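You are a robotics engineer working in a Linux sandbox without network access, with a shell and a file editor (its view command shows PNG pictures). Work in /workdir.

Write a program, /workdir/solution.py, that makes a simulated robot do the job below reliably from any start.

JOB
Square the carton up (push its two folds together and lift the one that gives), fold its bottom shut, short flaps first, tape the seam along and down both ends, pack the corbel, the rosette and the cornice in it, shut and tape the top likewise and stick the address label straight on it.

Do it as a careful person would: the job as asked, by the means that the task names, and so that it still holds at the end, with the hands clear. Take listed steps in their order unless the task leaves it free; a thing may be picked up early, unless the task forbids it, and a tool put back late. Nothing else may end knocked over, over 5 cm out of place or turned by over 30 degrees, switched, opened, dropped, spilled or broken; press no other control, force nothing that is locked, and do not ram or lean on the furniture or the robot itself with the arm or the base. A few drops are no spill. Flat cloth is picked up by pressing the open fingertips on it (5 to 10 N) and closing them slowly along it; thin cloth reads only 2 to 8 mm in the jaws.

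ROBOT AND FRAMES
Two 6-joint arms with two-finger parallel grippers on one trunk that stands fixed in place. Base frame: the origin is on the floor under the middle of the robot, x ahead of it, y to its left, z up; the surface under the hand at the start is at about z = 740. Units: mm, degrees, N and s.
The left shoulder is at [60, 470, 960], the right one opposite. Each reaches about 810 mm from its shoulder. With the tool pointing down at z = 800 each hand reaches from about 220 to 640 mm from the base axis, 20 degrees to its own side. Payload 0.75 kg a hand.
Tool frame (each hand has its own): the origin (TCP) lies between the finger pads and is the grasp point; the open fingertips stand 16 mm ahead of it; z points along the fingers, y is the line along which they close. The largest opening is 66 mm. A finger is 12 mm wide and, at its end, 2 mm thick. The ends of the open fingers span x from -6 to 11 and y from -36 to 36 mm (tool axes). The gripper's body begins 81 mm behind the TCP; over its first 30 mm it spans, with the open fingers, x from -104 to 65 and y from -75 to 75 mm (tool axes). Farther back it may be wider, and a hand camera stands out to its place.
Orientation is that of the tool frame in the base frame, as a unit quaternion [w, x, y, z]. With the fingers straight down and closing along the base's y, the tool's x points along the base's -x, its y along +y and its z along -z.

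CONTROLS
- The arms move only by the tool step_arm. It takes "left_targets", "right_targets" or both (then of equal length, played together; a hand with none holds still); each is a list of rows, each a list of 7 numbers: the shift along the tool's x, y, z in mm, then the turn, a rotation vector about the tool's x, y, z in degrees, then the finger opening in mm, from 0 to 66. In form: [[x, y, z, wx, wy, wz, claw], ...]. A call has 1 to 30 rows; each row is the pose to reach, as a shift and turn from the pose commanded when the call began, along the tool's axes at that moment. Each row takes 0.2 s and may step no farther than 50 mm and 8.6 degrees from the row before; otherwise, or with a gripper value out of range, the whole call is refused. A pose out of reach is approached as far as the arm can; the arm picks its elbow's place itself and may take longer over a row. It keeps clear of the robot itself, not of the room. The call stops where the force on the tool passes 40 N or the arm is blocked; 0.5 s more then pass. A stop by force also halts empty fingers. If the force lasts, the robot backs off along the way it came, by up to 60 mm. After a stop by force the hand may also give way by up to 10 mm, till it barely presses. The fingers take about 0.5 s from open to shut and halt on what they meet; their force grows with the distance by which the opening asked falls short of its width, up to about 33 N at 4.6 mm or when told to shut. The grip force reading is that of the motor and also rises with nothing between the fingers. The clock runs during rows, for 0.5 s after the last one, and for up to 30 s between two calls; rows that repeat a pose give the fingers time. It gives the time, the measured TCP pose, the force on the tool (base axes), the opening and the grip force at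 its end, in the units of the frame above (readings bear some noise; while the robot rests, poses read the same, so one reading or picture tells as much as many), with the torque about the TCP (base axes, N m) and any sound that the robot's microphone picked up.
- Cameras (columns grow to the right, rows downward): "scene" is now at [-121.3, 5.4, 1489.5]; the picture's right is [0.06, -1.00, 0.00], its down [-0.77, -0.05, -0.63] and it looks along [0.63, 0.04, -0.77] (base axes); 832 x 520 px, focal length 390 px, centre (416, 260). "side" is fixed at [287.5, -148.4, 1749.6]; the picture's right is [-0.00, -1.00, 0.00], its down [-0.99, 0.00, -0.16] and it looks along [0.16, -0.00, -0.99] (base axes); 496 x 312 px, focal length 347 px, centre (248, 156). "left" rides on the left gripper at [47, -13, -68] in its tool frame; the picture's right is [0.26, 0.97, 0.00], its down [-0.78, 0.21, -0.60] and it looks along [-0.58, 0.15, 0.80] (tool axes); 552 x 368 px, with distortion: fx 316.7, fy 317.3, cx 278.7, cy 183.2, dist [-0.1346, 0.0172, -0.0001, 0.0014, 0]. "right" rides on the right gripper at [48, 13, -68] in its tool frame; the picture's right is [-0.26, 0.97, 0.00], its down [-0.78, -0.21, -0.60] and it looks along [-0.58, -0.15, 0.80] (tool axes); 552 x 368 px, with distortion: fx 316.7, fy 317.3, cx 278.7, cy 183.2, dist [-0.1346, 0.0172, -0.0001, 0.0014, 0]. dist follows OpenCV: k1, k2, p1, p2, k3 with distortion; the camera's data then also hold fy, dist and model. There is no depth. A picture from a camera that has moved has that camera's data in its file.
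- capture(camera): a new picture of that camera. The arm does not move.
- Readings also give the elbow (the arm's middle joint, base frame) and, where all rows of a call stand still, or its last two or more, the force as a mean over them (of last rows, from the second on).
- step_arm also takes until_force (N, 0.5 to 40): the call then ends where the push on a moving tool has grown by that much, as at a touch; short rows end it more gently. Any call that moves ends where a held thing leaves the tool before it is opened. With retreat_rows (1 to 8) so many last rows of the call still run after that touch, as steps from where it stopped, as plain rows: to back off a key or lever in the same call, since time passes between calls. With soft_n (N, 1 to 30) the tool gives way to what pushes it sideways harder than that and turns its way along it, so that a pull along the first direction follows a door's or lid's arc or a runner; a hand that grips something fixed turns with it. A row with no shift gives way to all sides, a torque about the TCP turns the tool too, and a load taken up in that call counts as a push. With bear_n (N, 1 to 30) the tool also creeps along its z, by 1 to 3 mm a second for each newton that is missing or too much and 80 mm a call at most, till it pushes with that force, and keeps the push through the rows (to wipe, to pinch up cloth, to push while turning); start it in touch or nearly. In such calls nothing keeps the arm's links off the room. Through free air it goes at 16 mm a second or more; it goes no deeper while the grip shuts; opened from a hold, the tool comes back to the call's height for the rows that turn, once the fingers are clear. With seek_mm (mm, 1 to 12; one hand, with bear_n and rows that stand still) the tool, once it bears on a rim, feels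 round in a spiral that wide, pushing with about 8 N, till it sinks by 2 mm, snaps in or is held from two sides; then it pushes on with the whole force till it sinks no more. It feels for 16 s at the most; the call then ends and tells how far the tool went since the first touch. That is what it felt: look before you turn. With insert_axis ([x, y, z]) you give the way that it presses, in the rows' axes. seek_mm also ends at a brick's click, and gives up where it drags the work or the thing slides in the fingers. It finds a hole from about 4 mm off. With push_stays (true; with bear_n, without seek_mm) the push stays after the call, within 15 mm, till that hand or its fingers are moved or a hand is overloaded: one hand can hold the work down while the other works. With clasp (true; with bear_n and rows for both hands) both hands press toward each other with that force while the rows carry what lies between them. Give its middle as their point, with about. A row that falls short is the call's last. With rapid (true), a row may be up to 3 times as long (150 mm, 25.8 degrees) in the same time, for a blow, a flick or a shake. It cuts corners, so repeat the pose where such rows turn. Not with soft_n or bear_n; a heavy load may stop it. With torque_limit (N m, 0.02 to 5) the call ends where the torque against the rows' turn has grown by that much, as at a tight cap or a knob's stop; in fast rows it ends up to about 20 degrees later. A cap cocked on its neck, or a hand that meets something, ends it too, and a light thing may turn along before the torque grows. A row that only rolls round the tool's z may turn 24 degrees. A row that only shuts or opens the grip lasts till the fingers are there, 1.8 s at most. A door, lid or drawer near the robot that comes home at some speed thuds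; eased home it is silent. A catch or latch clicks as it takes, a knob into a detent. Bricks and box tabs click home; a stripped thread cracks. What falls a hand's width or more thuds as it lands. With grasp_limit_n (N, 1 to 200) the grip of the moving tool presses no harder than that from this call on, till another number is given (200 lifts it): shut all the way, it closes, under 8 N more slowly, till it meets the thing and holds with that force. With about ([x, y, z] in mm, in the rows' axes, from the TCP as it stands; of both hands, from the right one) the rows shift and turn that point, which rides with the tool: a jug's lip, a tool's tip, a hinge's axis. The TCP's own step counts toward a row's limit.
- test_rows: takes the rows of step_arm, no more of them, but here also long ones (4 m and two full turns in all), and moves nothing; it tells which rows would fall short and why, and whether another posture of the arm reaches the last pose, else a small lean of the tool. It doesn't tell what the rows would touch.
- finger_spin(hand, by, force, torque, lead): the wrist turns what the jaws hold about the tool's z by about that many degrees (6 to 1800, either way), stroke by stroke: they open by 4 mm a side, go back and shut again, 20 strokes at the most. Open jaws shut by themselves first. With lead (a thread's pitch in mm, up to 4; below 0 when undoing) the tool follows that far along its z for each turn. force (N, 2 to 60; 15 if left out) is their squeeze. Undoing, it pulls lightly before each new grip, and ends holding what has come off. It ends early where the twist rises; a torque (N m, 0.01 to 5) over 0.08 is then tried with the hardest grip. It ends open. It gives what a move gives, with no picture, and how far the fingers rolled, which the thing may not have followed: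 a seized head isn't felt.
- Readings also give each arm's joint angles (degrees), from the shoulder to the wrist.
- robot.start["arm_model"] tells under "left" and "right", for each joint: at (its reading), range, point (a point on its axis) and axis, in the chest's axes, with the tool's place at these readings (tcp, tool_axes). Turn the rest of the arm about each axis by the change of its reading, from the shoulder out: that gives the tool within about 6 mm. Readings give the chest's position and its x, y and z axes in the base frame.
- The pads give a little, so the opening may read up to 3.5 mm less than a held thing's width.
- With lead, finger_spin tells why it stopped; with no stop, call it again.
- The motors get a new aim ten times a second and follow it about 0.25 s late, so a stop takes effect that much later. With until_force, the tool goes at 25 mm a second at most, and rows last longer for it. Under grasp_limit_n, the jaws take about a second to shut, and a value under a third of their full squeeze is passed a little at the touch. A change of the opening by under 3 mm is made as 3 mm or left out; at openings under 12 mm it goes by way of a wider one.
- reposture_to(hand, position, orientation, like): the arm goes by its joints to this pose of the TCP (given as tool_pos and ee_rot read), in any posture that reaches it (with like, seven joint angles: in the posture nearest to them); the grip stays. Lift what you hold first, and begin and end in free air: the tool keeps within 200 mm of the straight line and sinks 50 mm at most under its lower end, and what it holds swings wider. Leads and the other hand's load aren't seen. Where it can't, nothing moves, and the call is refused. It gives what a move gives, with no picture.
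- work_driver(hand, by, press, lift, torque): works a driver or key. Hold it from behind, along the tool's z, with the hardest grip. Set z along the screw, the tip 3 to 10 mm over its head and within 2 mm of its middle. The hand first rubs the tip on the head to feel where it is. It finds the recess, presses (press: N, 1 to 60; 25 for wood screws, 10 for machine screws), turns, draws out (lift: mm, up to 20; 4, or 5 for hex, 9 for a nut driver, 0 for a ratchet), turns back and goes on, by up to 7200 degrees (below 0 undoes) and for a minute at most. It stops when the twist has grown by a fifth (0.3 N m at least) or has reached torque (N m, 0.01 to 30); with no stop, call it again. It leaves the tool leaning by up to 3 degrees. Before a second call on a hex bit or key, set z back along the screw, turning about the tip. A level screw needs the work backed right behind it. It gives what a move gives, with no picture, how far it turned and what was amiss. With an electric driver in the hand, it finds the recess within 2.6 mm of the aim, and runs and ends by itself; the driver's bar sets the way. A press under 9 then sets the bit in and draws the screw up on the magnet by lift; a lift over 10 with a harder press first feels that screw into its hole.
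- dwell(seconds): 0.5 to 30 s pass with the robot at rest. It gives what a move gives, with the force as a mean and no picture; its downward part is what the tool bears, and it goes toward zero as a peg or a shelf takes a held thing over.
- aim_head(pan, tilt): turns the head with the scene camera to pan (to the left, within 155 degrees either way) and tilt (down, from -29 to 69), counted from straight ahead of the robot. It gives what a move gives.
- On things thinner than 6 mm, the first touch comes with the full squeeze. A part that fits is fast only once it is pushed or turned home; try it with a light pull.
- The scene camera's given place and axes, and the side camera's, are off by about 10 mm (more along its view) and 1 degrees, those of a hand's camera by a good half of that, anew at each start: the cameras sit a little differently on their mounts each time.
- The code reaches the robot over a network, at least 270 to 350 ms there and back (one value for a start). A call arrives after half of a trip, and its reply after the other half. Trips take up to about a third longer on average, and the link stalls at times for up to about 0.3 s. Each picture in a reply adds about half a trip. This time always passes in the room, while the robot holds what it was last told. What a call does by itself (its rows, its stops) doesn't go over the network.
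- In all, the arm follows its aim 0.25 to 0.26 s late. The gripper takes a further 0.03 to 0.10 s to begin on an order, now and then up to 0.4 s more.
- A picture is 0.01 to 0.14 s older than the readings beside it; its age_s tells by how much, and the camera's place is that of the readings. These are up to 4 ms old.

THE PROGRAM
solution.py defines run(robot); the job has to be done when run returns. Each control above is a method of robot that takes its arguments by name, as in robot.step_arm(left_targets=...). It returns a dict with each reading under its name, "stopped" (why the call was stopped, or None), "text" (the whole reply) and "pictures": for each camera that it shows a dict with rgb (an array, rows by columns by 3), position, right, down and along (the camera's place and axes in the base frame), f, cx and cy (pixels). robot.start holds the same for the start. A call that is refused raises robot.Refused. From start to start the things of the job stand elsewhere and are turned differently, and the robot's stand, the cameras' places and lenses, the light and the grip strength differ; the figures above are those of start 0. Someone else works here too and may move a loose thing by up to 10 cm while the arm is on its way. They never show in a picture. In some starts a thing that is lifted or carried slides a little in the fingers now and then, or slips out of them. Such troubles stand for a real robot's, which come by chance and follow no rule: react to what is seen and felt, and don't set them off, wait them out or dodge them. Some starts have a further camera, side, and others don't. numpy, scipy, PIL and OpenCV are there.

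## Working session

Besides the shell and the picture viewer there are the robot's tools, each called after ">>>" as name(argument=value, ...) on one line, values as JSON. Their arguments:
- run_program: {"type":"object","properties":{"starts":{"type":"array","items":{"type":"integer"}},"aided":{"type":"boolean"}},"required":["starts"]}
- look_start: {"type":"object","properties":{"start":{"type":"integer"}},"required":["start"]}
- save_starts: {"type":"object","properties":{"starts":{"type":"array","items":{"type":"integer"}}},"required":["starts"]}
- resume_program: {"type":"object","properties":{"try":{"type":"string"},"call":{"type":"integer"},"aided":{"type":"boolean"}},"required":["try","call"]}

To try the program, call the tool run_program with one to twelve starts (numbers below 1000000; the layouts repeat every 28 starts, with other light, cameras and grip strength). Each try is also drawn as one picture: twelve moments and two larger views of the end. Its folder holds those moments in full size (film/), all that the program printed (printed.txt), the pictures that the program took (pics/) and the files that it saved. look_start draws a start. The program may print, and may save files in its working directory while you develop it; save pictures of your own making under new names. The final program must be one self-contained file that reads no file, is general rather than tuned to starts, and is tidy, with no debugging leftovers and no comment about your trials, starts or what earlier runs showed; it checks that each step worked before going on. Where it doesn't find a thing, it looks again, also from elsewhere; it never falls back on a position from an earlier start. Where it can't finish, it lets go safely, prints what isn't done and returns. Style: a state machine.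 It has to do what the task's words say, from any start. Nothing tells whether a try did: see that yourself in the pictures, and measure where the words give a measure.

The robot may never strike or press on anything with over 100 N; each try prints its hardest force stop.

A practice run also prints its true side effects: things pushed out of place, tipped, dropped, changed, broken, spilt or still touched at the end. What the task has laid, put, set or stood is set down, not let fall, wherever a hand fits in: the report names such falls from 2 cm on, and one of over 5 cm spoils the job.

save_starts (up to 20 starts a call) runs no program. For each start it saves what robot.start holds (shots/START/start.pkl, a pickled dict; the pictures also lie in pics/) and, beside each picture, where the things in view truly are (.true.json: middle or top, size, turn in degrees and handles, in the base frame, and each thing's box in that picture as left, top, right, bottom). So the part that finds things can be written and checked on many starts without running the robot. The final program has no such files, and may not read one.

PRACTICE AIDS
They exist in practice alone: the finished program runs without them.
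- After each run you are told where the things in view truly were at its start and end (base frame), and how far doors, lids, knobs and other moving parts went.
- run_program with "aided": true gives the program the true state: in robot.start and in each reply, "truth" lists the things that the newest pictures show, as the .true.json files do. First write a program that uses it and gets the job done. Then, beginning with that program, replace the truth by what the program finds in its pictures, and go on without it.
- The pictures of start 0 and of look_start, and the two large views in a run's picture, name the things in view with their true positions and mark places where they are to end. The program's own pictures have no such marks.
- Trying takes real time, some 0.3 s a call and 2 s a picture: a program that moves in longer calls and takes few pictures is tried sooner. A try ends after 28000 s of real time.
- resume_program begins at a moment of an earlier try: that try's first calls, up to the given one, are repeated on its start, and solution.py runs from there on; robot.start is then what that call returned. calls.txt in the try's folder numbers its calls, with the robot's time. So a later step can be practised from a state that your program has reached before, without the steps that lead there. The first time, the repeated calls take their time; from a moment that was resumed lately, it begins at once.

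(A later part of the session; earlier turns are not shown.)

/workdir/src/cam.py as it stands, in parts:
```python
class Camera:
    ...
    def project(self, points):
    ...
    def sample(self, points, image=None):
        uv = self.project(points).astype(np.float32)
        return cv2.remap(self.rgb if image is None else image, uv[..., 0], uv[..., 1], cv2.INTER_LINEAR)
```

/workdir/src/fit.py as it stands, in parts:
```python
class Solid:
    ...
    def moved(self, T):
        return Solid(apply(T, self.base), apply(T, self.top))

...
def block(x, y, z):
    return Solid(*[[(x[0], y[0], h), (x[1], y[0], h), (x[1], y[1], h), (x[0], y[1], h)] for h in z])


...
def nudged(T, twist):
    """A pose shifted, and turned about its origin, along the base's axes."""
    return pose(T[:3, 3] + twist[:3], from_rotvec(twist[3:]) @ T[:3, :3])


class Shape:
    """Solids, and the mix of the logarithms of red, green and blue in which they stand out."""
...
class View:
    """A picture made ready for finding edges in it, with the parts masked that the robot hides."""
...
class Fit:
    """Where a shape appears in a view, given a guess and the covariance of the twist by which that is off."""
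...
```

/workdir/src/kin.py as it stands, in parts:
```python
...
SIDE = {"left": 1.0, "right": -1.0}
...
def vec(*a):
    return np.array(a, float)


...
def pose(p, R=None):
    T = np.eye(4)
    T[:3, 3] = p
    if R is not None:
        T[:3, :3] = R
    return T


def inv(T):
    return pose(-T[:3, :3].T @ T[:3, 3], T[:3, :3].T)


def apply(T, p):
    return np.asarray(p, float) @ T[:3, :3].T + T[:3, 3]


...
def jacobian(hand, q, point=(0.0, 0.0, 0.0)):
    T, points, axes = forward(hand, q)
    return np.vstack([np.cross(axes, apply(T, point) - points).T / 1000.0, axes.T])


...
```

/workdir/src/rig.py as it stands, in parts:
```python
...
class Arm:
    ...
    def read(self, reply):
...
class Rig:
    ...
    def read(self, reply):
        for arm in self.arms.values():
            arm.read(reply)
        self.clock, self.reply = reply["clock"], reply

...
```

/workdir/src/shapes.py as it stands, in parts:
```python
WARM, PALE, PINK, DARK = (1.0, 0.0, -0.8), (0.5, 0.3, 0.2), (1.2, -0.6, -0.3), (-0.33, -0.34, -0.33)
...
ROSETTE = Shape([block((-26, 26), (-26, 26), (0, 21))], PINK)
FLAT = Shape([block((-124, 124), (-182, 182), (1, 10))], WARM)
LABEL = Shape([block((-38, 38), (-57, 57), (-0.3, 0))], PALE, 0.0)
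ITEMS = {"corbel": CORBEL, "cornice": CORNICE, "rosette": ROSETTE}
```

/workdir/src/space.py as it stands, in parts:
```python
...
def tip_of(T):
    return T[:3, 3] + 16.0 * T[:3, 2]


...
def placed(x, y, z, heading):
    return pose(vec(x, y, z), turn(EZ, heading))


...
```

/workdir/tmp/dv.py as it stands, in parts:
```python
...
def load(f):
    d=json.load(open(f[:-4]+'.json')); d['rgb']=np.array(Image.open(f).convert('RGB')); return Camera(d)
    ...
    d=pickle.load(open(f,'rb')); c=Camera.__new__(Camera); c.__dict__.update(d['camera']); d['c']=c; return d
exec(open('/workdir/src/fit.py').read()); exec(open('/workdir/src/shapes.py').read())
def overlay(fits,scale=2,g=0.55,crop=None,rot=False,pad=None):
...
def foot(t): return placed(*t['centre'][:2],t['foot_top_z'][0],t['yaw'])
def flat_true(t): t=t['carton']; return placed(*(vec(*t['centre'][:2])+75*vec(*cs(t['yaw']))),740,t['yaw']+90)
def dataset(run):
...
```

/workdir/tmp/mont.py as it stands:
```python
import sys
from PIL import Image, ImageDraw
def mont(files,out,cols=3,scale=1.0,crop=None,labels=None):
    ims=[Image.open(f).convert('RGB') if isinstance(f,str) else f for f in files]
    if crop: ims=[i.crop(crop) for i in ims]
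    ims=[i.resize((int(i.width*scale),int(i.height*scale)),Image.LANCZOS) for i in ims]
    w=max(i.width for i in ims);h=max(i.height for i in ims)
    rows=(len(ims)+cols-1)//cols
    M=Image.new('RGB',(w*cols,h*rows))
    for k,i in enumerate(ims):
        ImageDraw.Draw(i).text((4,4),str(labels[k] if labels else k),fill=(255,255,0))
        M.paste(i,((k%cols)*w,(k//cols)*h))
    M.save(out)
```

View /workdir/tmp/m1.png

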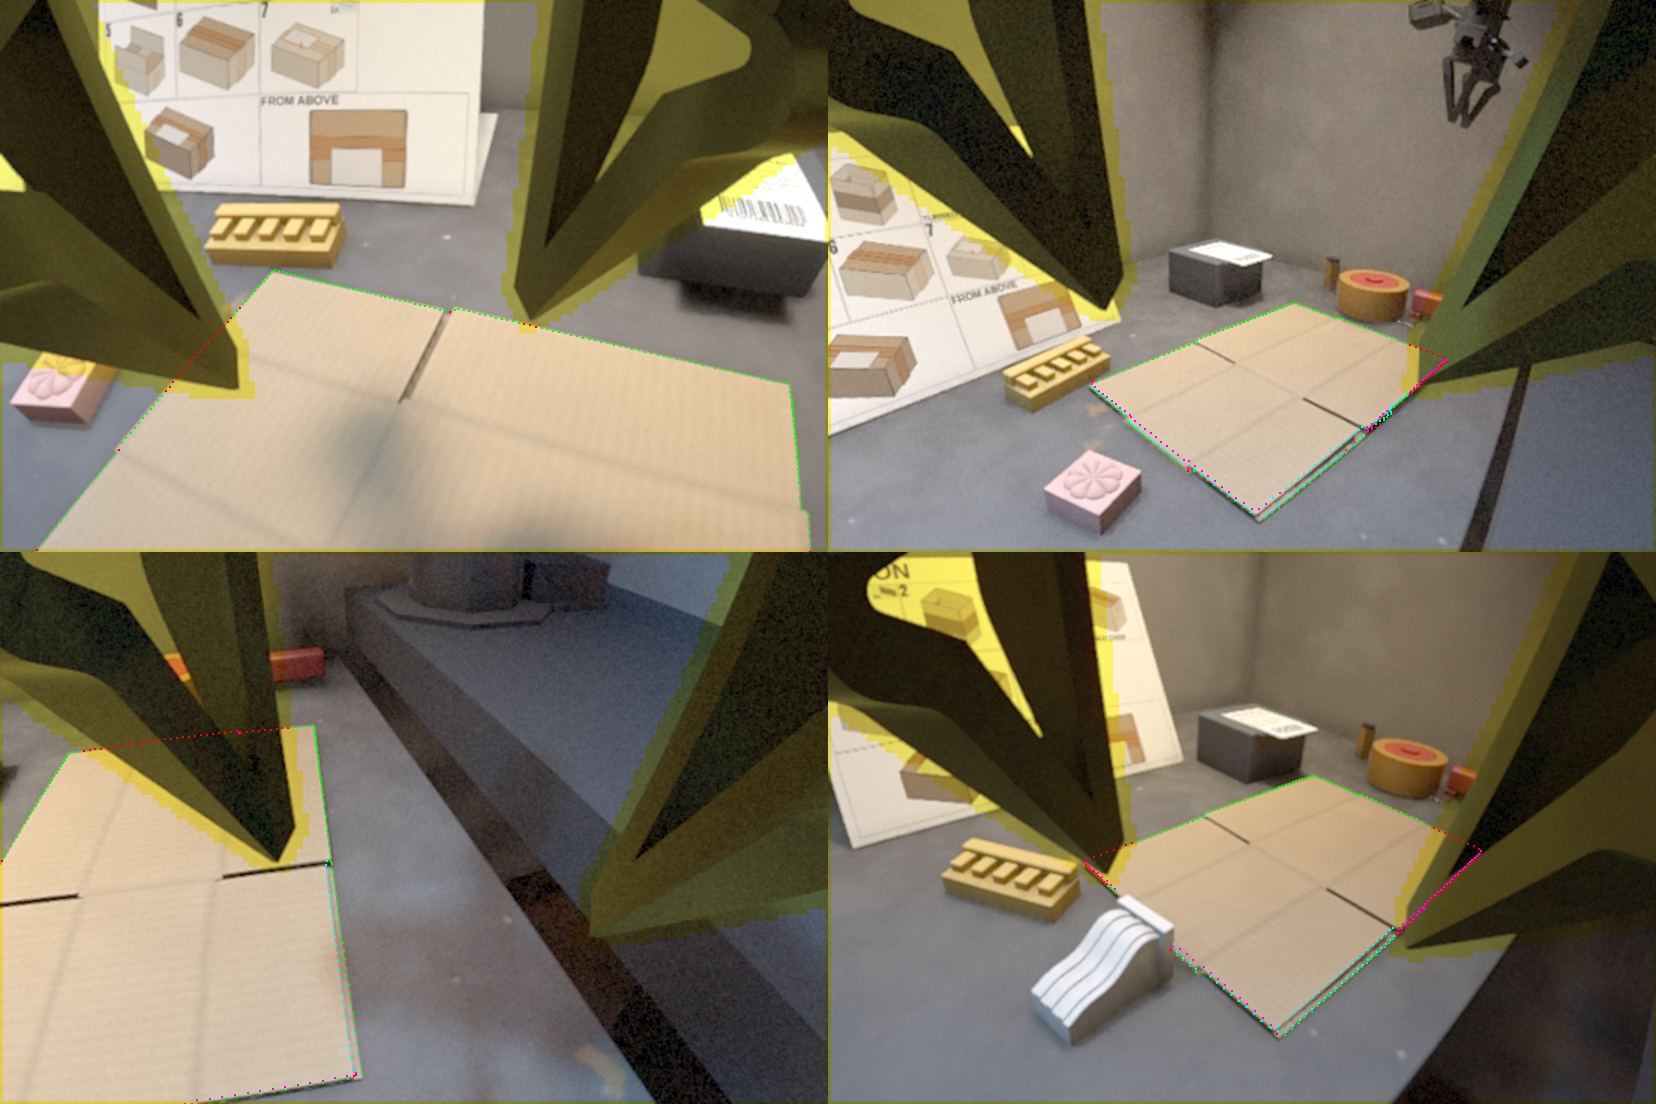

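```bash
cd /workdir && python3 - <<'E'
s=open('src/shapes.py').read()
s=s.replace('''FLAT = Shape([block((-124, 124), (-182, 182), (1, 10))], WARM)''','''FLAT = Shape([block((-48, 48), (-30, 181.5), (0, 3)), block((-124, 124), (-27, 177), (0, 3)),
              block((-120, 120), (-177, -33), (0, 3)), block((-44, 44), (30, 181.5), (6, 9)),
              block((-120, 120), (33, 178), (6, 9)), block((-48, 48), (-180.5, 30), (7.5, 10.5)),
              block((-124, 124), (-177, 28), (7.5, 10.5))], WARM, 0.3)''')
open('src/shapes.py','w').write(s)
E
cd tmp; cat > t.py <<'E'
from dv import *
def skew(v): return np.array([[0,-v[2],v[1]],[v[2],0,-v[0]],[-v[1],v[0],0]])
OUT={}
for s in range(4):
  OUT[s]=[]
  for d in dataset(f'049_start{s}'):
    c=d['c']; tr=d['truth']; h=d['cam']
    objs={'flat':(FLAT,flat_true(tr))}; objs.update({nm:(ITEMS[nm],foot(tr[nm])) for nm in ITEMS}); t=tr['address label']; objs['label']=(LABEL,placed(*t['centre'],t['yaw']))
    o=tip_of(d['arms'][h]['at']) if h in SIDE else vec(420,-120,740)
    T0=c.T.copy(); P=np.diag([15,15,15,3.5,3.5,3.5])**2; x=np.zeros(6); K=np.zeros((6,6)); b=np.zeros(6); v=View(c,d['hide']); used=[]
    G0=pose(o)
    for rep in range(2):
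      K*=0; b*=0; used=[]; Pc=P if rep==0 else Pc*4+np.diag([1.5,1.5,1.5,.3,.3,.3])**2
      x0=x.copy(); c.T=nudged(G0,x0)@inv(G0)@T0
      for nm,(S,T) in objs.items():
        uv=c.project(apply(T,np.vstack([q.corners for q in S.solids]))); z=apply(inv(c.T),T[:3,3])[2]
        if z<50 or not ((uv>0)&(uv<c.rgb.shape[1::-1])).all(1).any(): continue
        A=-np.block([[np.eye(3),-np.radians(skew(T[:3,3]-o))],[np.zeros((3,3)),np.eye(3)]])
        B=[q.moved(T2) for n2,(S2,T2) in objs.items() if n2!=nm and n2!='flat' for q in S2.solids]
        g=nudged(T,A@(x-x0)) if rep==0 else T
        f=Fit(v,S,g,A@Pc@A.T+np.diag([.7,.7,.5,.3,.3,.5])**2,B)
        if f.quality<0.45 or f.count<12: continue
        # unbiased information
        Kf=f.known; bf=(Kf+np.linalg.inv(f.spread))@f.twist+(Kf@A@(x-x0) if rep==0 else 0)
        W=np.linalg.inv(np.eye(6)+Kf@np.diag([.6,.6,.6,.3,.3,.4])**2); Kf=W@Kf; bf=W@bf
        K+=A.T@Kf@A; b+=A.T@bf; used.append(nm[:4])
        if rep==0: Pc=np.linalg.inv(np.linalg.inv(P)+K); x=x0+Pc@b
      if rep==1: Pc=np.linalg.inv(np.linalg.inv(P)+K); x=Pc@(b+K@x0)
    print(s,d['n'],h,x,np.sqrt(np.diag(Pc)),used)
    OUT[s].append(dict(h=h,x=x,K=K,b=b+K@x0,arm=d['arms'].get(h),o=o,T0=T0))
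pickle.dump(OUT,open('err.pkl','wb'))
E
time python3 t.py
```

```text
0 4 scene [ 4.1  8.   4.6  0.3 -0.3 -0.1] [1.5 0.4 2.  0.3 0.3 0.2] ['flat', 'corb', 'corn', 'rose', 'labe']
0 5 right [ 6.   3.1  9.7 -1.9  1.4  1.2] [2.8 4.1 5.2 0.8 0.5 0.3] ['flat', 'labe']
0 9 left [-1.7  3.3  1.8  0.8 -1.1 -0.2] [1.2 1.  1.3 0.1 0.2 0.2] ['flat', 'corb', 'corn', 'labe']
0 14 left [-4.5  3.   3.8  1.2 -0.9  0.1] [1.1 0.9 1.  0.2 0.3 0.2] ['flat', 'corb', 'labe']
0 17 left [-2.9  3.8  0.4  0.8 -1.1 -0.4] [1.6 1.4 1.6 0.1 0.3 0.2] ['flat', 'corb', 'corn', 'labe']
0 19 left [-1.2 -4.2  6.   1.1 -1.8  0.3] [0.8 0.8 0.9 0.2 0.2 0.2] ['flat', 'corb', 'corn', 'rose']
0 22 left [-3.3  2.1  8.5  3.7 -1.2  1. ] [2.1 1.5 1.3 0.5 0.6 0.3] ['flat', 'corb']
0 25 left [-0.7 -0.2 -2.7  0.7 -1.   0.3] [1.5 1.1 2.9 0.3 0.5 0.2] ['flat', 'corb']
0 28 left [-1.5 -1.2  3.4  1.4 -1.  -0.1] [1.  0.9 1.2 0.2 0.3 0.2] ['flat', 'corb', 'corn', 'rose']
0 31 left [-0.3  2.   3.6  1.1 -1.5 -0.1] [0.7 0.7 1.  0.1 0.2 0.1] ['flat', 'corb', 'corn', 'rose', 'labe']
0 32 scene [ 3.5  8.   5.7  0.6 -0.4  0. ] [1.9 0.5 2.7 0.4 0.4 0.2] ['flat', 'corb', 'rose', 'labe']
0 40 right [ 0.3 -0.4  4.  -0.7 -0.1  1.7] [1.3 1.4 0.9 0.2 0.4 0.2] ['flat', 'corb', 'labe']
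0 45 right [-3.9  3.3  3.2 -1.  -0.5  1. ] [1.3 1.4 1.3 0.3 0.5 0.2] ['flat', 'corn', 'labe']
0 50 right [ 0.8 -2.5  4.3 -0.8 -0.4  1.5] [1.7 1.7 1.4 0.2 0.3 0.2] ['flat', 'corb', 'corn', 'labe']
0 53 right [-0.5  4.2  3.1 -0.5 -0.1  1.5] [1.8 1.7 1.2 0.4 0.3 0.4] ['flat', 'labe']
0 56 right [-2.9 -1.1 -2.3 -0.2 -1.3  1.2] [1.5 1.1 0.9 0.2 0.3 0.2] ['flat', 'corb', 'corn', 'rose']
0 60 right [ 0.2  1.3  5.9 -0.1 -0.1  1.7] [1.4 1.2 1.6 0.4 0.3 0.3] ['flat', 'labe']
0 64 right [-3.7  0.2  1.7 -0.7 -1.3  1.2] [1.5 0.9 1.6 0.3 0.2 0.2] ['flat', 'corb', 'corn', 'rose']
0 66 right [-0.2  4.3  2.4 -1.3 -0.2  1.4] [1.2 1.6 0.6 0.3 0.3 0.2] ['flat', 'corb', 'labe']
0 67 scene [ 3.9  8.   4.   0.6 -0.2 -0.2] [1.6 0.4 2.1 0.3 0.4 0.2] ['flat', 'corb', 'corn', 'rose']
0 72 scene [ 2.8  7.4  3.6  0.3 -0.3 -0.2] [1.5 0.4 1.8 0.2 0.3 0.2] ['flat', 'corb', 'corn', 'rose', 'labe']
1 5 scene [-6.6 -5.9  6.6 -0.1  0.2  0.6] [1.6 0.6 2.1 0.3 0.4 0.2] ['flat', 'corb', 'corn', 'rose', 'labe']
1 6 right [ 5.1  2.4 13.4 -1.9  0.3 -1.3] [3.4 2.5 3.7 0.4 0.5 0.3] ['flat', 'labe']
1 9 left [-5.6  0.4  1.5  0.9 -1.5  0.2] [1.1 1.1 1.3 0.1 0.2 0.2] ['flat', 'corb', 'corn', 'labe']
1 14 left [-6.3  0.3  1.5  0.8 -1.3  0.2] [0.8 0.8 0.9 0.1 0.2 0.2] ['flat', 'corb', 'corn', 'labe']
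1 17 left [-6.3  1.6  1.9  0.6 -1.1 -0.1] [1.3 1.1 1.7 0.2 0.2 0.2] ['flat', 'corb', 'corn', 'rose', 'labe']
1 20 left [-4.  -2.8  2.7  0.1 -2.1 -0.1] [0.8 0.9 0.8 0.2 0.2 0.2] ['flat', 'corb', 'corn', 'rose']
1 22 left [-3.9 -1.3  0.3  3.7 -2.4  1.2] [1.7 1.3 2.2 0.4 0.6 0.3] ['flat', 'corb']
1 26 left [-0.4  0.5 -1.8  0.7 -1.8  0.2] [2.3 1.9 3.3 0.4 0.5 0.3] ['flat', 'labe']
1 30 left [-4.9 -3.7  0.9  0.8 -1.8  0.2] [1.1 1.2 1.6 0.3 0.3 0.2] ['flat', 'corb', 'corn']
1 32 left [-2.4  0.7  2.4  1.  -1.5  0.4] [0.8 0.8 1.  0.2 0.2 0.1] ['flat', 'corb', 'rose', 'labe']
1 33 scene [-6.2 -5.9  6.1 -0.2  0.1  0.5] [1.7 0.6 2.2 0.3 0.4 0.2] ['flat', 'corb', 'corn', 'rose', 'labe']
1 40 right [-1.   0.9  4.4  0.3 -0.2 -0.5] [1.  1.1 0.7 0.2 0.2 0.2] ['flat', 'corb', 'corn', 'labe']
1 45 right [-4.3  3.8  4.   0.4 -0.5 -1.1] [1.1 1.1 1.  0.2 0.4 0.2] ['flat', 'corn', 'labe']
1 50 right [-1.6  2.7  5.4  0.4 -0.4 -0.8] [1.4 1.7 1.2 0.2 0.3 0.2] ['flat', 'corb', 'corn', 'labe']
1 53 right [-1.6  6.4  3.6  0.5 -1.2 -0.8] [1.9 1.6 1.2 0.4 0.3 0.4] ['flat', 'labe']
1 57 right [-2.3  0.8 -1.8 -0.5 -0.7 -1.3] [1.3 1.1 0.9 0.2 0.2 0.2] ['flat', 'corb', 'corn', 'rose']
1 63 right [-1.1  3.6  6.5  0.7 -0.4 -0.8] [1.5 1.2 1.7 0.4 0.3 0.3] ['flat', 'labe']
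1 67 right [-3.   1.   4.4  0.2 -1.  -1. ] [1.4 0.9 1.3 0.2 0.3 0.2] ['flat', 'corb', 'corn', 'rose']
1 69 right [-1.2  3.2  3.1 -0.3 -0.7 -0.9] [1.  1.6 0.6 0.3 0.3 0.2] ['flat', 'corb', 'labe']
1 70 scene [-7.  -5.9  5.7  0.2  0.2  0.5] [1.7 0.6 2.2 0.4 0.4 0.3] ['flat', 'corb', 'corn', 'rose']
1 75 scene [-2.8 -4.8  7.4  0.1  0.2  0.7] [1.6 0.6 1.9 0.3 0.3 0.2] ['flat', 'corb', 'corn', 'rose', 'labe']
2 5 scene [-1.4 -7.8  7.3  0.5 -1.1 -1.1] [1.7 0.5 2.2 0.4 0.3 0.2] ['flat', 'corb', 'corn', 'rose', 'labe']
2 6 right [ 6.   6.4 14.   3.  -0.6 -3.4] [2.8 2.9 3.6 0.5 0.5 0.3] ['flat', 'labe']
2 10 left [-2.4 -5.  -0.9  3.  -5.6 -3.5] [1.1 1.  1.4 0.2 0.2 0.2] ['flat', 'corn', 'rose', 'labe']
2 12 left [-3.9 -6.4 -1.5  2.8 -5.5 -3.5] [1.2 1.1 1.3 0.2 0.3 0.2] ['flat', 'corn', 'labe']
2 15 left [-4.3 -5.3 -2.4  2.8 -5.7 -3.6] [1.6 1.3 2.  0.2 0.3 0.2] ['flat', 'corn', 'rose', 'labe']
2 17 left [ -1.2 -12.9   3.    2.7  -6.6  -3.4] [1.2 1.3 1.4 0.3 0.3 0.2] ['flat', 'corn', 'rose']
2 22 left [ 5.3  1.8 -8.5  4.2 -4.8 -2.4] [2.5 1.6 4.5 0.6 0.5 0.4] ['flat']
2 25 left [ 1.2 -7.7 -3.5  2.8 -5.3 -3.1] [2.2 1.5 2.9 0.4 0.5 0.4] ['flat']
2 28 left [-4.3 -9.3 -3.8  3.2 -6.3 -3.5] [0.8 0.9 1.  0.2 0.3 0.1] ['flat', 'corb', 'corn', 'rose']
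2 30 left [ 2.3 -4.  -0.2  3.  -5.7 -3.2] [1.  0.9 1.2 0.2 0.2 0.2] ['flat', 'corn', 'rose', 'labe']
2 31 scene [-0.5 -8.2  5.9  0.2 -1.1 -1.2] [2.  0.6 3.  0.6 0.4 0.3] ['flat', 'corb', 'labe']
2 37 right [-3.2 -3.4  5.9  4.4  1.4 -4.2] [1.  1.3 0.8 0.2 0.2 0.2] ['flat', 'corn', 'rose', 'labe']
2 42 right [-5.5 -4.1  5.6  4.6  0.5 -4.9] [0.9 1.2 0.9 0.2 0.3 0.2] ['flat', 'corn', 'rose', 'labe']
2 47 right [-3.8 -1.2  8.1  4.8  1.7 -3.9] [1.4 1.9 1.3 0.2 0.2 0.2] ['flat', 'corn', 'rose', 'labe']
2 50 right [-10.1  -0.4   1.5   4.7   0.9  -3.6] [0.9 1.2 0.7 0.2 0.2 0.2] ['flat', 'corn', 'labe']
2 54 right [-2.1 -0.1  6.2  3.6 -0.1 -5.6] [1.7 1.5 1.1 0.3 0.3 0.3] ['flat', 'corn', 'rose']
2 58 right [-1.2  0.2  6.6  4.5  1.5 -4.6] [1.1 1.  0.7 0.2 0.3 0.2] ['flat', 'corn', 'labe']
2 63 right [-2.3 -4.3  4.3  5.   0.5 -4.5] [1.4 1.  1.  0.2 0.2 0.2] ['flat', 'corb', 'corn', 'rose']
2 65 right [-4.5  1.2  5.4  3.7  0.6 -4.7] [0.8 1.3 0.6 0.2 0.2 0.2] ['flat', 'corn', 'rose', 'labe']
2 66 scene [-0.4 -7.5  6.2  0.5 -1.  -0.9] [1.7 0.5 2.2 0.4 0.3 0.2] ['flat', 'corb', 'corn', 'rose', 'labe']
2 70 scene [ -1.7 -12.8   8.2   0.4  -0.9  -1.1] [1.7 0.5 2.2 0.3 0.3 0.2] ['flat', 'corb', 'corn', 'rose', 'labe']
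3 5 scene [-0.1  3.5 -5.8 -0.   0.3  1.3] [1.5 0.4 1.9 0.3 0.4 0.2] ['flat', 'corb', 'corn', 'rose', 'labe']
3 6 right [-8.4  0.4  1.  -4.  -1.   2.4] [5.8 2.5 4.3 0.4 1.  0.3] ['flat', 'labe']
3 11 left [-1.   2.6  2.6 -0.8  0.5  0.8] [1.4 1.  1.8 0.2 0.3 0.2] ['flat', 'corn', 'rose', 'labe']
3 16 left [-1.8  3.2  2.9 -0.8  0.7  0.8] [1.1 1.  1.3 0.2 0.3 0.2] ['flat', 'rose', 'labe']
3 21 left [-2.7  2.6  3.2 -0.6  0.5  0.9] [1.4 1.1 1.9 0.2 0.3 0.1] ['flat', 'corb', 'corn', 'rose', 'labe']
3 26 left [-3.8 -0.5  4.2 -0.7  0.4  1. ] [1.  0.9 1.  0.2 0.3 0.2] ['flat', 'corn', 'rose']
3 29 left [6.1 3.2 8.7 0.4 1.8 0.9] [1.9 1.3 2.4 0.4 0.5 0.2] ['flat', 'corb']
3 33 left [4.3 1.6 9.1 0.  1.7 0.8] [1.3 1.  1.2 0.3 0.4 0.2] ['flat', 'corb']
3 38 left [-0.1 -1.8  9.3 -0.6  1.7  1.1] [0.9 0.8 1.  0.2 0.3 0.1] ['flat', 'corb', 'corn', 'rose', 'labe']
3 43 left [-2.6 -0.1  4.4 -0.4  0.2  1.2] [0.7 0.6 0.8 0.1 0.2 0.1] ['flat', 'corb', 'corn', 'rose', 'labe']
3 44 scene [ 0.2  3.5 -6.2 -0.1  0.3  1.2] [1.5 0.4 2.  0.3 0.4 0.2] ['flat', 'corb', 'corn', 'rose', 'labe']
3 53 right [ 0.8  2.8  4.3 -3.  -0.8  3.7] [1.2 1.3 0.8 0.2 0.3 0.2] ['flat', 'rose', 'labe']
3 57 right [-2.9  4.6  2.1 -2.8 -1.3  3.8] [0.9 1.1 0.9 0.3 0.3 0.2] ['flat', 'rose', 'labe']
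3 60 right [ 1.4  1.6  6.  -3.5 -1.3  2.8] [1.6 1.8 1.3 0.2 0.3 0.2] ['flat', 'corn', 'rose', 'labe']
3 63 right [ 1.4  6.5  4.2 -2.3 -1.2  3.8] [1.6 1.6 1.1 0.4 0.3 0.4] ['flat', 'labe']
3 67 right [-3.5 -0.8 -4.4 -2.3 -1.8  3.4] [1.7 1.1 0.9 0.2 0.3 0.2] ['flat', 'corb', 'corn', 'rose']
3 71 right [-0.4  4.1  4.6 -2.4 -1.   3.9] [1.4 1.4 1.7 0.4 0.3 0.3] ['flat', 'labe']
3 76 right [-0.6  2.  -0.1 -2.4 -1.7  3.8] [1.7 0.9 1.5 0.3 0.3 0.2] ['flat', 'corb', 'corn', 'rose']
3 78 right [-1.9  1.1  3.2 -2.3 -1.4  4. ] [1.9 2.  0.7 0.4 0.5 0.4] ['flat', 'labe']
3 79 scene [-0.1  3.4 -6.6  0.1  0.2  1.1] [1.5 0.4 2.  0.3 0.4 0.2] ['flat', 'corb', 'corn', 'rose', 'labe']
3 84 scene [-0.5  8.2 -6.5  0.2  0.2  1.3] [1.5 0.4 1.9 0.3 0.3 0.2] ['flat', 'corb', 'corn', 'rose', 'labe']
real	1m9.274s
user	2m12.798s
sys	0m3.083s
```

```bash
cd /workdir/tmp; cat > t3.py <<'E'
from dv import *
np.set_printoptions(precision=2,suppress=True,linewidth=200)
def skew(v): return np.array([[0,-v[2],v[1]],[v[2],0,-v[0]],[-v[1],v[0],0]])
OUT=pickle.load(open('err.pkl','rb'))
G=[[r for r in OUT[s] if r['h']==h] for s in OUT for h in SIDE]
def feats(r):
    a=r['arm']; h=r['h']; T=a['at']; R=T[:3,:3]
    J=jacobian(h,a['q'],(0,0,16)); Jd=np.vstack([np.radians(J[:3]*1000),J[3:]])
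    def about(p): return np.block([[np.eye(3),-np.radians(skew(r['o']-p))],[np.zeros((3,3)),np.eye(3)]])
    F={'base':about(T[:3,3]),'joint':Jd,'tool':about(r['T0'][:3,3])@np.block([[R,0*R],[0*R,R]]),
       'sag':Jd*(-jacobian(h,a['q'])[2]),'play':Jd*a['play']}
    return F
def run(pri,common,noise):
    # unknowns: per-group pri, shared common
    nP=sum(len(v) for v in pri.values()); nC=sum(len(v) for v in common.values()); N=nC+nP*len(G)
    P0=np.diag(1/np.r_[np.concatenate(list(common.values())+[[]]),np.tile(np.concatenate(list(pri.values())),len(G))]**2)
    rows=[]
    for g,rs in enumerate(G):
        for r in rs:
            F=feats(r); H=np.zeros((6,N))
            if nC: H[:,:nC]=np.hstack([F[k] for k in common])
            H[:,nC+g*nP:nC+(g+1)*nP]=np.hstack([F[k] for k in pri])
            C=np.linalg.inv(r['K']+1e-5*np.eye(6)); y=C@r['b']; W=np.linalg.inv(C+np.diag(noise)**2); rows.append((H,W,y,C,g))
    A=P0+sum(H.T@W@H for H,W,y,_,_ in rows); b=sum(H.T@W@y for H,W,y,_,_ in rows); x=np.linalg.solve(A,b)
    E=np.array([y-H@np.linalg.solve(A-H.T@W@H,b-H.T@W@y) for H,W,y,C,g in rows if np.diag(C)[:3].max()<5])
    ll=-0.5*(sum(y@W@y-np.linalg.slogdet(W)[1] for H,W,y,_,_ in rows)-b@x+np.linalg.slogdet(A)[1]-np.linalg.slogdet(P0)[1])
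    return E,ll,x,nC,nP
base=[3,3,3,3,3,3]; nz=[1.5,1.5,1.5,.3,.3,.3]
for name,pri,com in (('base',{'base':base},{}),('base+tool',{'base':base,'tool':[2,2,2,.5,.5,.5]},{}),('base+joint',{'base':base,'joint':[.4]*6},{}),
   ('b+j+t',{'base':base,'joint':[.4]*6,'tool':[2,2,2,.5,.5,.5]},{}),
   ('b+t+csag',{'base':base,'tool':[2,2,2,.5,.5,.5]},{'sag':[2]*6}),
   ('b+t+cplay',{'base':base,'tool':[2,2,2,.5,.5,.5]},{'play':[.3]*6}),
   ('b+t+ctool',{'base':base,'tool':[2,2,2,.5,.5,.5]},{'tool':[3,3,3,1,1,1]}),
   ('all',{'base':base,'joint':[.3]*6,'tool':[2,2,2,.5,.5,.5]},{'sag':[2]*6,'play':[.3]*6,'tool':[3,3,3,1,1,1]})):
    E,ll,x,nC,nP=run(pri,com,nz); print(name,np.sqrt((E**2).mean(0)),'max',np.abs(E[:,:3]).max().round(1),round(ll,1),x[:nC])
print(x[nC:].reshape(-1,nP))
E
python3 t3.py
```

```text
base [2.31 2.58 2.66 0.56 0.5  0.39] max 7.7 -452.2 []
base+tool [2.16 2.08 2.63 0.49 0.44 0.38] max 7.6 -389.4 []
base+joint [2.06 2.23 2.36 0.49 0.47 0.32] max 6.4 -352.3 []
b+j+t [1.91 1.68 2.31 0.46 0.41 0.31] max 6.1 -317.2 []
b+t+csag [2.28 2.05 2.55 0.48 0.45 0.39] max 7.5 -378.4 [ 0.    0.2  -1.78  1.01  1.57  0.  ]
b+t+cplay [2.24 2.06 2.66 0.49 0.44 0.37] max 8.0 -393.5 [ 0.05 -0.02  0.07  0.04  0.07 -0.11]
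b+t+ctool [2.24 1.95 2.63 0.49 0.44 0.38] max 7.5 -384.5 [ 1.6   0.02 -3.42  0.28 -0.   -0.69]
all [2.15 1.69 2.29 0.46 0.45 0.33] max 6.0 -335.9 [ 0.    0.33 -1.21  0.21 -0.42  0.   -0.   -0.03  0.09 -0.01  0.05 -0.08  1.76 -0.11 -3.04  0.23  0.01 -0.89]
[[-0.29  0.25 -0.36  1.73 -1.4  -1.32  0.1  -0.15  0.15 -0.24  0.11  0.24  0.22 -2.04 -0.37 -0.06 -0.22 -0.56]
 [-1.05 -2.19 -1.49 -0.15  0.04  0.16  0.38  0.07  0.01 -0.26 -0.17  0.02 -1.78  1.63 -0.04  0.13  0.3  -0.05]
 [-2.99 -0.02 -1.25  1.57 -1.96 -1.03  0.19  0.03  0.11 -0.24 -0.23  0.26  0.27 -1.15 -0.19  0.15  0.14 -0.65]
 [-2.8  -1.04 -2.01 -0.21  0.15 -0.99  0.35 -0.02 -0.19 -0.32 -0.39  0.38 -0.95  1.58  0.09 -0.21  0.15  0.96]
 [-0.64 -5.65 -3.28  3.83 -5.71 -4.4   0.3   0.24 -0.07 -0.62 -0.33  0.27  1.96 -1.47  0.23  0.15 -0.29 -0.68]
 [-1.18 -5.23  0.42  3.07  0.54 -3.38  0.08  0.11  0.1   1.28 -0.55  0.4   0.23  1.27 -2.3   0.02  0.12  1.04]
 [ 0.05  0.33  0.18  0.31  0.71 -0.03 -0.04 -0.12  0.    0.04 -0.01  0.04  1.79 -1.18 -0.86 -0.17 -0.33 -0.1 ]
 [-3.37  0.85 -1.4  -1.86 -0.06  1.77  0.34 -0.01 -0.23 -0.99 -0.22 -0.04 -0.96  1.31  2.1   0.05  0.15 -0.19]]
```

```bash
cd /workdir
cd tmp; cat > t.py <<'E'
from dv import *
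np.set_printoptions(precision=2,suppress=True,linewidth=200)
rows={}
ims=[]
for s in range(28):
    c=load(f'../shots/{s}/pics/000_scene.png'); tr={t['name']:t for t in json.load(open(f'../shots/{s}/pics/000_scene.true.json'))['things']}
    v=View(c); f=Fit(v,FLAT,flat_true(tr),np.diag([15,15,12,.7,.7,1.5])**2); D=f.T@inv(flat_true(tr))
    def col(T,x,y,z):
        P=np.stack(np.meshgrid(np.linspace(*x,7),np.linspace(*y,7),[z]),-1).reshape(-1,1,3)
        l=np.median(c.sample(apply(D@T,P),v.log)[:,0],0); return vec(l.mean(),l[0]-l[1],l[1]-l[2])
    o={'flat':col(flat_true(tr),(-100,100),(-150,150),10),'table':col(np.eye(4),(260,660),(-200,180),740)}
    for nm,a in (('corbel',((-30,30),(-10,10),35)),('cornice',((-40,40),(-10,12),30)),('rosette',((-14,14),(-14,14),21))):
        if nm in tr: o[nm]=col(foot(tr[nm]),*a)
    if 'address label' in tr: t=tr['address label']; o['label']=col(placed(*t['centre'],t['yaw']),(-30,30),(-45,45),0)
    t=tr['red tape gun']; G=placed(*t['centre'],t['yaw'])@pose(vec(140.5,-49.5,0)); o['handle']=col(G,(-280,-190),(28,36),12); o['roll']=col(G,(-118,-104),(102,110),25); o['hub']=col(G,(-125,-97),(50,76),27)
    print(s,round(f.quality,2),'flat',o['flat'],*[f"{k[:4]} {(o[k]-o['flat'])}" for k in o if k!='flat' and k!='hub'])
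    ims.append(Image.fromarray(c.rgb).crop((330,150,780,380)))
mont(ims,'m1.png',4,0.9,labels=[str(i) for i in range(28)])
E
python3 t.py | sed 's/  */ /g'
```

```text
0 0.87 flat [4.98 0.2 0.33] tabl [-0.39 -0.18 -0.33] corb [ 0.48 -0.19 -0.31] corn [ 0.19 -0.04 0.25] rose [ 0.22 0.05 -0.31] labe [ 0.3 -0.1 -0.24] hand [-0.63 0.87 -0.1 ] roll [-0.34 0.25 0.61]Traceback (most recent call last):
  File "/workdir/tmp/t.py", line 15, in <module>
    t=tr['red tape gun']; G=placed(*t['centre'],t['yaw'])@pose(vec(140.5,-49.5,0)); o['handle']=col(G,(-280,-190),(28,36),12); o['roll']=col(G,(-118,-104),(102,110),25); o['hub']=col(G,(-125,-97),(50,76),27)
      ~~^^^^^^^^^^^^^^^^
KeyError: 'red tape gun'
```

View /workdir/tmp/m1.png

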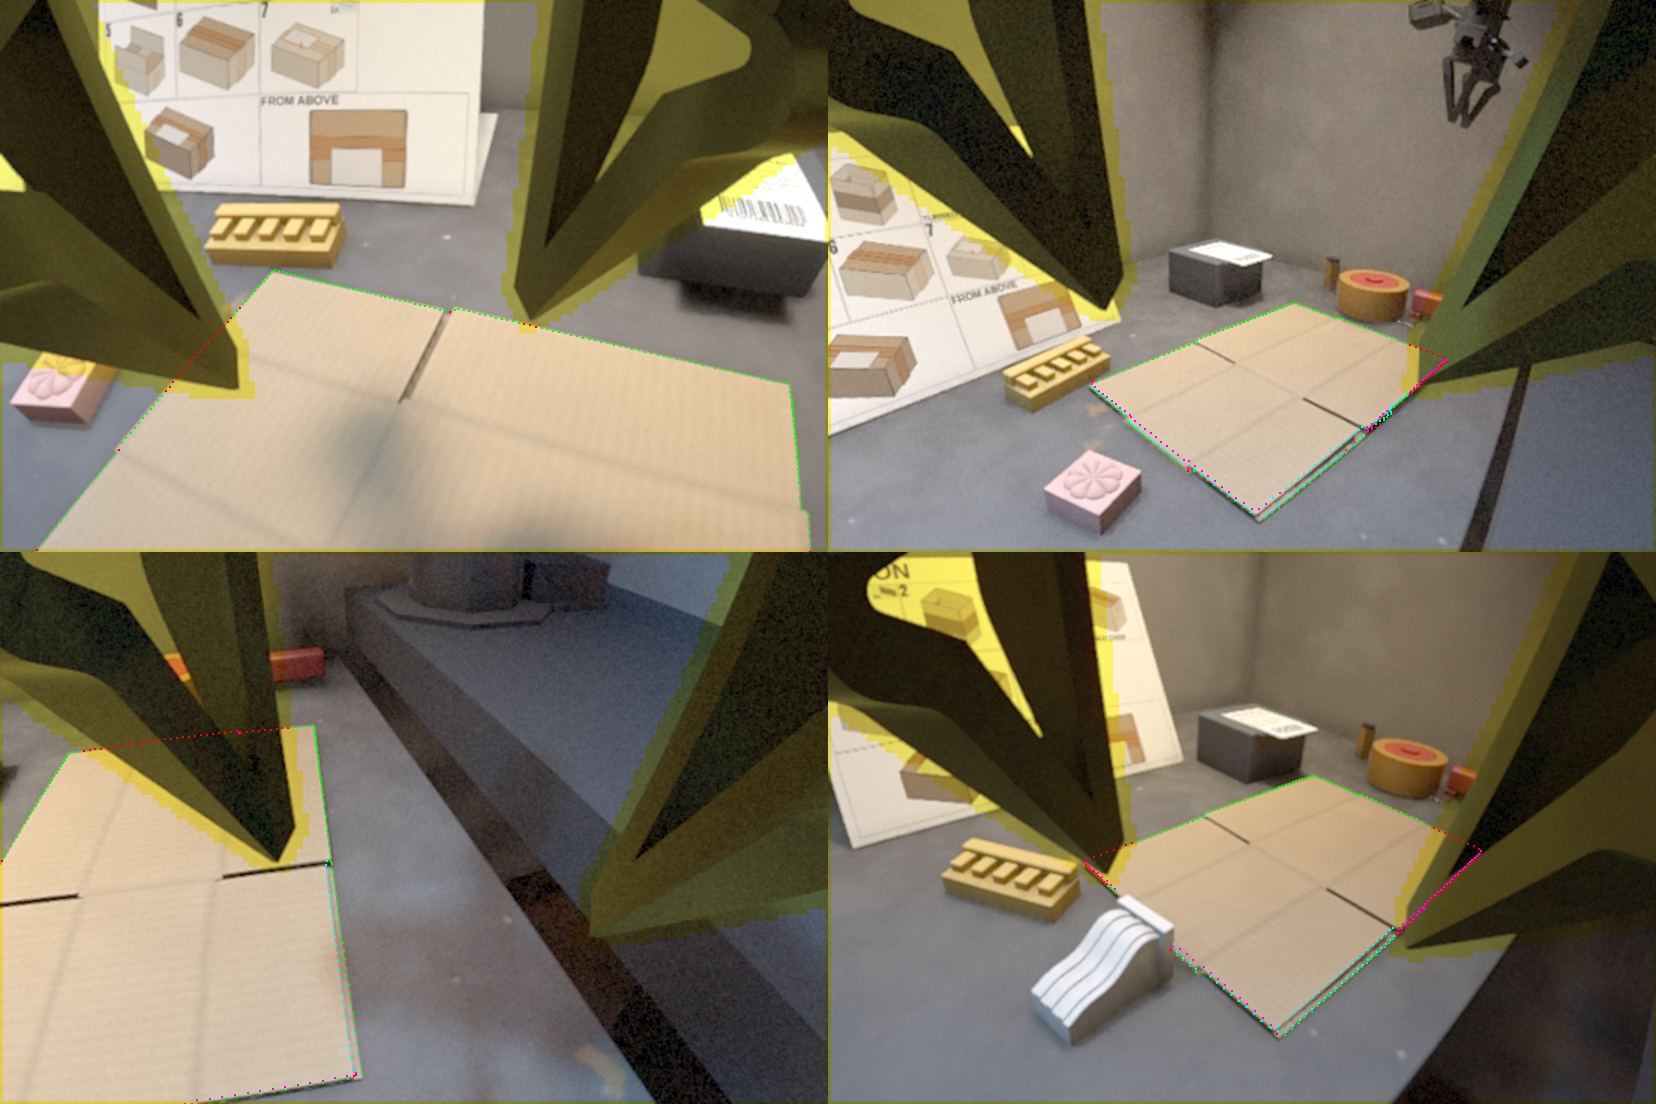

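```bash
cd /workdir/tmp; rm -f m1.png; sed -i "s/^    t=tr\['red tape gun'\]; /    if 'red tape gun' in tr: t=tr['red tape gun']; /" t.py; python3 t.py | sed 's/  */ /g; s/0\././g'
```

```text
0 .87 flat [4.98 .2 .33] tabl [-.39 -.18 -.33] corb [ .48 -.19 -.31] corn [ .19 -.04 .25] rose [ .22 .05 -.31] labe [ .3 -.1 -.24] hand [-.63 .87 -.1 ] roll [-.34 .25 .61]
1 .88 flat [5.03 .27 .39] tabl [-.44 -.22 -.4 ] corb [ .47 -.26 -.4 ] corn [-.1 . .4] rose [ .14 -.03 -.44] labe [-.01 -.19 -.29]
2 .86 flat [5.11 .21 .28] tabl [-.41 -.21 -.38] corb [ .38 -.34 -.34] corn [-.13 .04 .45] rose [ .22 .05 -.28] labe [-.02 -.15 -.2 ] hand [-.67 .78 -.11] roll [-.37 .26 .57]
3 .91 flat [4.95 .29 .41] tabl [-.35 -.22 -.39] corb [ .18 -.18 -.35] corn [-.25 -.13 .16] rose [ .3 .03 -.31] labe [ .57 -.28 -.33] hand [-.93 .87 -.09] roll [-.45 .26 .66]
4 .53 flat [4.75 .28 .35] tabl [-.24 -.23 -.27] corb [ .62 -.21 -.25] corn [ .07 -.01 .43] rose [ .3 -.09 -.38] labe [-1.22 -.05 -.07]Traceback (most recent call last):
  File "/workdir/tmp/t.py", line 7, in <module>
    v=View(c); f=Fit(v,FLAT,flat_true(tr),np.diag([15,15,12,.7,.7,1.5])**2); D=f.T@inv(flat_true(tr))
                            ~~~~~~~~~^^^^
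  File "/workdir/tmp/dv.py", line 41, in flat_true
    def flat_true(t): t=t['carton']; return placed(*(vec(*t['centre'][:2])+75*vec(*cs(t['yaw']))),740,t['yaw']+90)
                        ~^^^^^^^^^^
KeyError: 'carton'
```

View /workdir/tmp/m1.png

```text
The path /workdir/tmp/m1.png does not exist. Please provide a valid path.
```

```bash
cd /workdir/tmp; cat >> dv.py <<'E'
def start_truth(s):
    tr={}
    for f in glob.glob(f'/workdir/shots/{s}/pics/*.true.json'): tr.update({t['name']:t for t in json.load(open(f))['things']})
    return tr
E
sed -i "s/tr={t\['name'\].*$/tr=start_truth(s)\n    if 'carton' not in tr: continue/" t.py; python3 t.py | sed 's/  */ /g; s/0\././g'
```

```text
0 .87 flat [4.98 .2 .33] tabl [-.39 -.18 -.33] corb [ .48 -.19 -.31] corn [ .19 -.04 .25] rose [ .22 .05 -.31] labe [ .3 -.1 -.24] hand [-.63 .87 -.1 ] roll [-.34 .25 .61]
1 .88 flat [5.03 .27 .39] tabl [-.44 -.22 -.4 ] corb [ .47 -.26 -.4 ] corn [-.1 . .4] rose [ .14 -.03 -.44] labe [-.01 -.19 -.29]
2 .86 flat [5.11 .21 .28] tabl [-.41 -.21 -.38] corb [ .38 -.34 -.34] corn [-.13 .04 .45] rose [ .22 .05 -.28] labe [-.02 -.15 -.2 ] hand [-.67 .78 -.11] roll [-.37 .26 .57]
3 .91 flat [4.95 .29 .41] tabl [-.35 -.22 -.39] corb [ .18 -.18 -.35] corn [-.25 -.13 .16] rose [ .3 .03 -.31] labe [ .57 -.28 -.33] hand [-.93 .87 -.09] roll [-.45 .26 .66]
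4 .53 flat [4.75 .28 .35] tabl [-.24 -.23 -.27] corb [ .62 -.21 -.25] corn [ .07 -.01 .43] rose [ .3 -.09 -.38] labe [-1.22 -.05 -.07]
6 .9 flat [5.03 .18 .25] tabl [-.41 -.23 -.3 ] corb [ .41 -.28 -.32] corn [.02 .03 .34] rose [ .32 .06 -.27] labe [ .46 -.15 -.21]
7 .89 flat [5.05 .16 .27] tabl [-.4 -.21 -.31] corb [ .41 -.21 -.35] corn [ .09 -. .29] rose [ .2 .04 -.33] labe [ .51 -.15 -.26]
8 .86 flat [4.99 .16 .29] tabl [-.4 -.2 -.34] corb [ .45 -.21 -.37] corn [.02 .01 .32] rose [ .25 .09 -.25] labe [-1.39 .04 -.23]
9 .9 flat [4.97 .19 .27] tabl [-.43 -.12 -.34] corb [ .44 -.23 -.36] corn [.07 .05 .41] rose [ .2 .09 -.29] labe [ .53 -.17 -.22]
10 .9 flat [5.11 .15 .26] tabl [-.27 -.16 -.3 ] corb [ .47 -.16 -.26] corn [-.27 .03 .58] rose [ .35 -.03 -.23] labe [ .39 -.15 -.21] hand [-.54 .85 -.11] roll [-.51 .27 .55]
11 .89 flat [4.85 .17 .24] tabl [-.28 -.18 -.34] corb [ .45 -.4 -.43] corn [-.18 .17 .52] rose [ .32 .09 -.26] labe [ .61 -.14 -.17]
12 .76 flat [4.96 .15 .27] tabl [-.3 -.21 -.35] corb [ .56 -.16 -.24] corn [-.04 -.09 .23] rose [ .32 .1 -.23] labe [ .49 -.11 -.19] hand [-.56 .84 -.09] roll [-.57 .3 .56]
13 .9 flat [5.09 .26 .38] tabl [-.4 -.18 -.37] corb [ .3 -.29 -.49] corn [ .15 -.08 .18] rose [ .23 . -.41] labe [ .41 -.24 -.3 ]
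14 .84 flat [5.04 .18 .3 ] tabl [-.38 -.17 -.32] corb [ .45 -.23 -.36] corn [ .09 -. .29] rose [-.41 .17 -.26] labe [-1.78 -.07 -.09] hand [-.59 .8 -.14] roll [-.29 .26 .56]
16 .81 flat [4.88 .27 .28] tabl [-.27 -.19 -.24] corb [ .64 -.26 -.28] corn [ .31 -.08 .32] rose [ .34 .01 -.27] labe [ .59 -.24 -.15] hand [-1.06 .69 -.12] roll [-.45 .24 .61]
17 .92 flat [5. .15 .28] tabl [-.33 -.18 -.28] corb [-1.53 -.27 -.37] corn [ .26 -.02 .22] rose [ .32 .06 -.32] labe [-1.66 -.03 -.22] hand [-.57 .85 -.14] roll [-.3 .27 .57]
18 .87 flat [4.88 .13 .29] tabl [-.36 -.17 -.36] corb [ .49 -.21 -.37] corn [-.09 .06 .32] rose [ .33 .09 -.29] labe [ .52 -.13 -.28]
19 .52 flat [4.93 .28 .22] tabl [-.25 -.18 -.29] corb [ .57 -.33 -.24] corn [ .23 -.06 .31] rose [ .37 .04 -.1 ] labe [ .19 -.1 -.01] hand [-.71 .93 .08] roll [-.32 .32 .78]
22 .88 flat [5.05 .17 .25] tabl [-.45 -.17 -.29] corb [ .46 -.19 -.27] corn [ .04 -.03 .26] rose [ .21 .04 -.31] labe [-1.86 -.14 -.23]
23 .84 flat [4.94 .19 .28] tabl [-.42 -.2 -.35] corb [ .36 -.36 -.43] corn [-.29 -.05 .22] rose [ .21 .05 -.34] labe [-.82 -.14 -.28]
24 .92 flat [5.04 .2 .33] tabl [-.45 -.18 -.34] corb [ .45 -.19 -.33] corn [-.12 .13 .21] rose [-.02 .02 -.35] labe [ .45 -.18 -.28]
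26 .92 flat [4.9 .2 .24] tabl [-.34 -.2 -.4 ] corb [ .48 -.35 -.38] corn [ .05 -.03 .23] rose [ .3 .15 -.13] labe [ .5 -.16 -.14] hand [-.95 .86 -.1 ] roll [-.49 .31 .65]
27 .88 flat [4.82 .2 .31] tabl [-.33 -.18 -.34] corb [ .6 -.21 -.33] corn [-.13 .14 .55] rose [-1.26 .14 -.26] labe [-1.23 -.05 -.2 ] hand [-.81 .8 -.1 ] roll [-.4 .29 .59]
```

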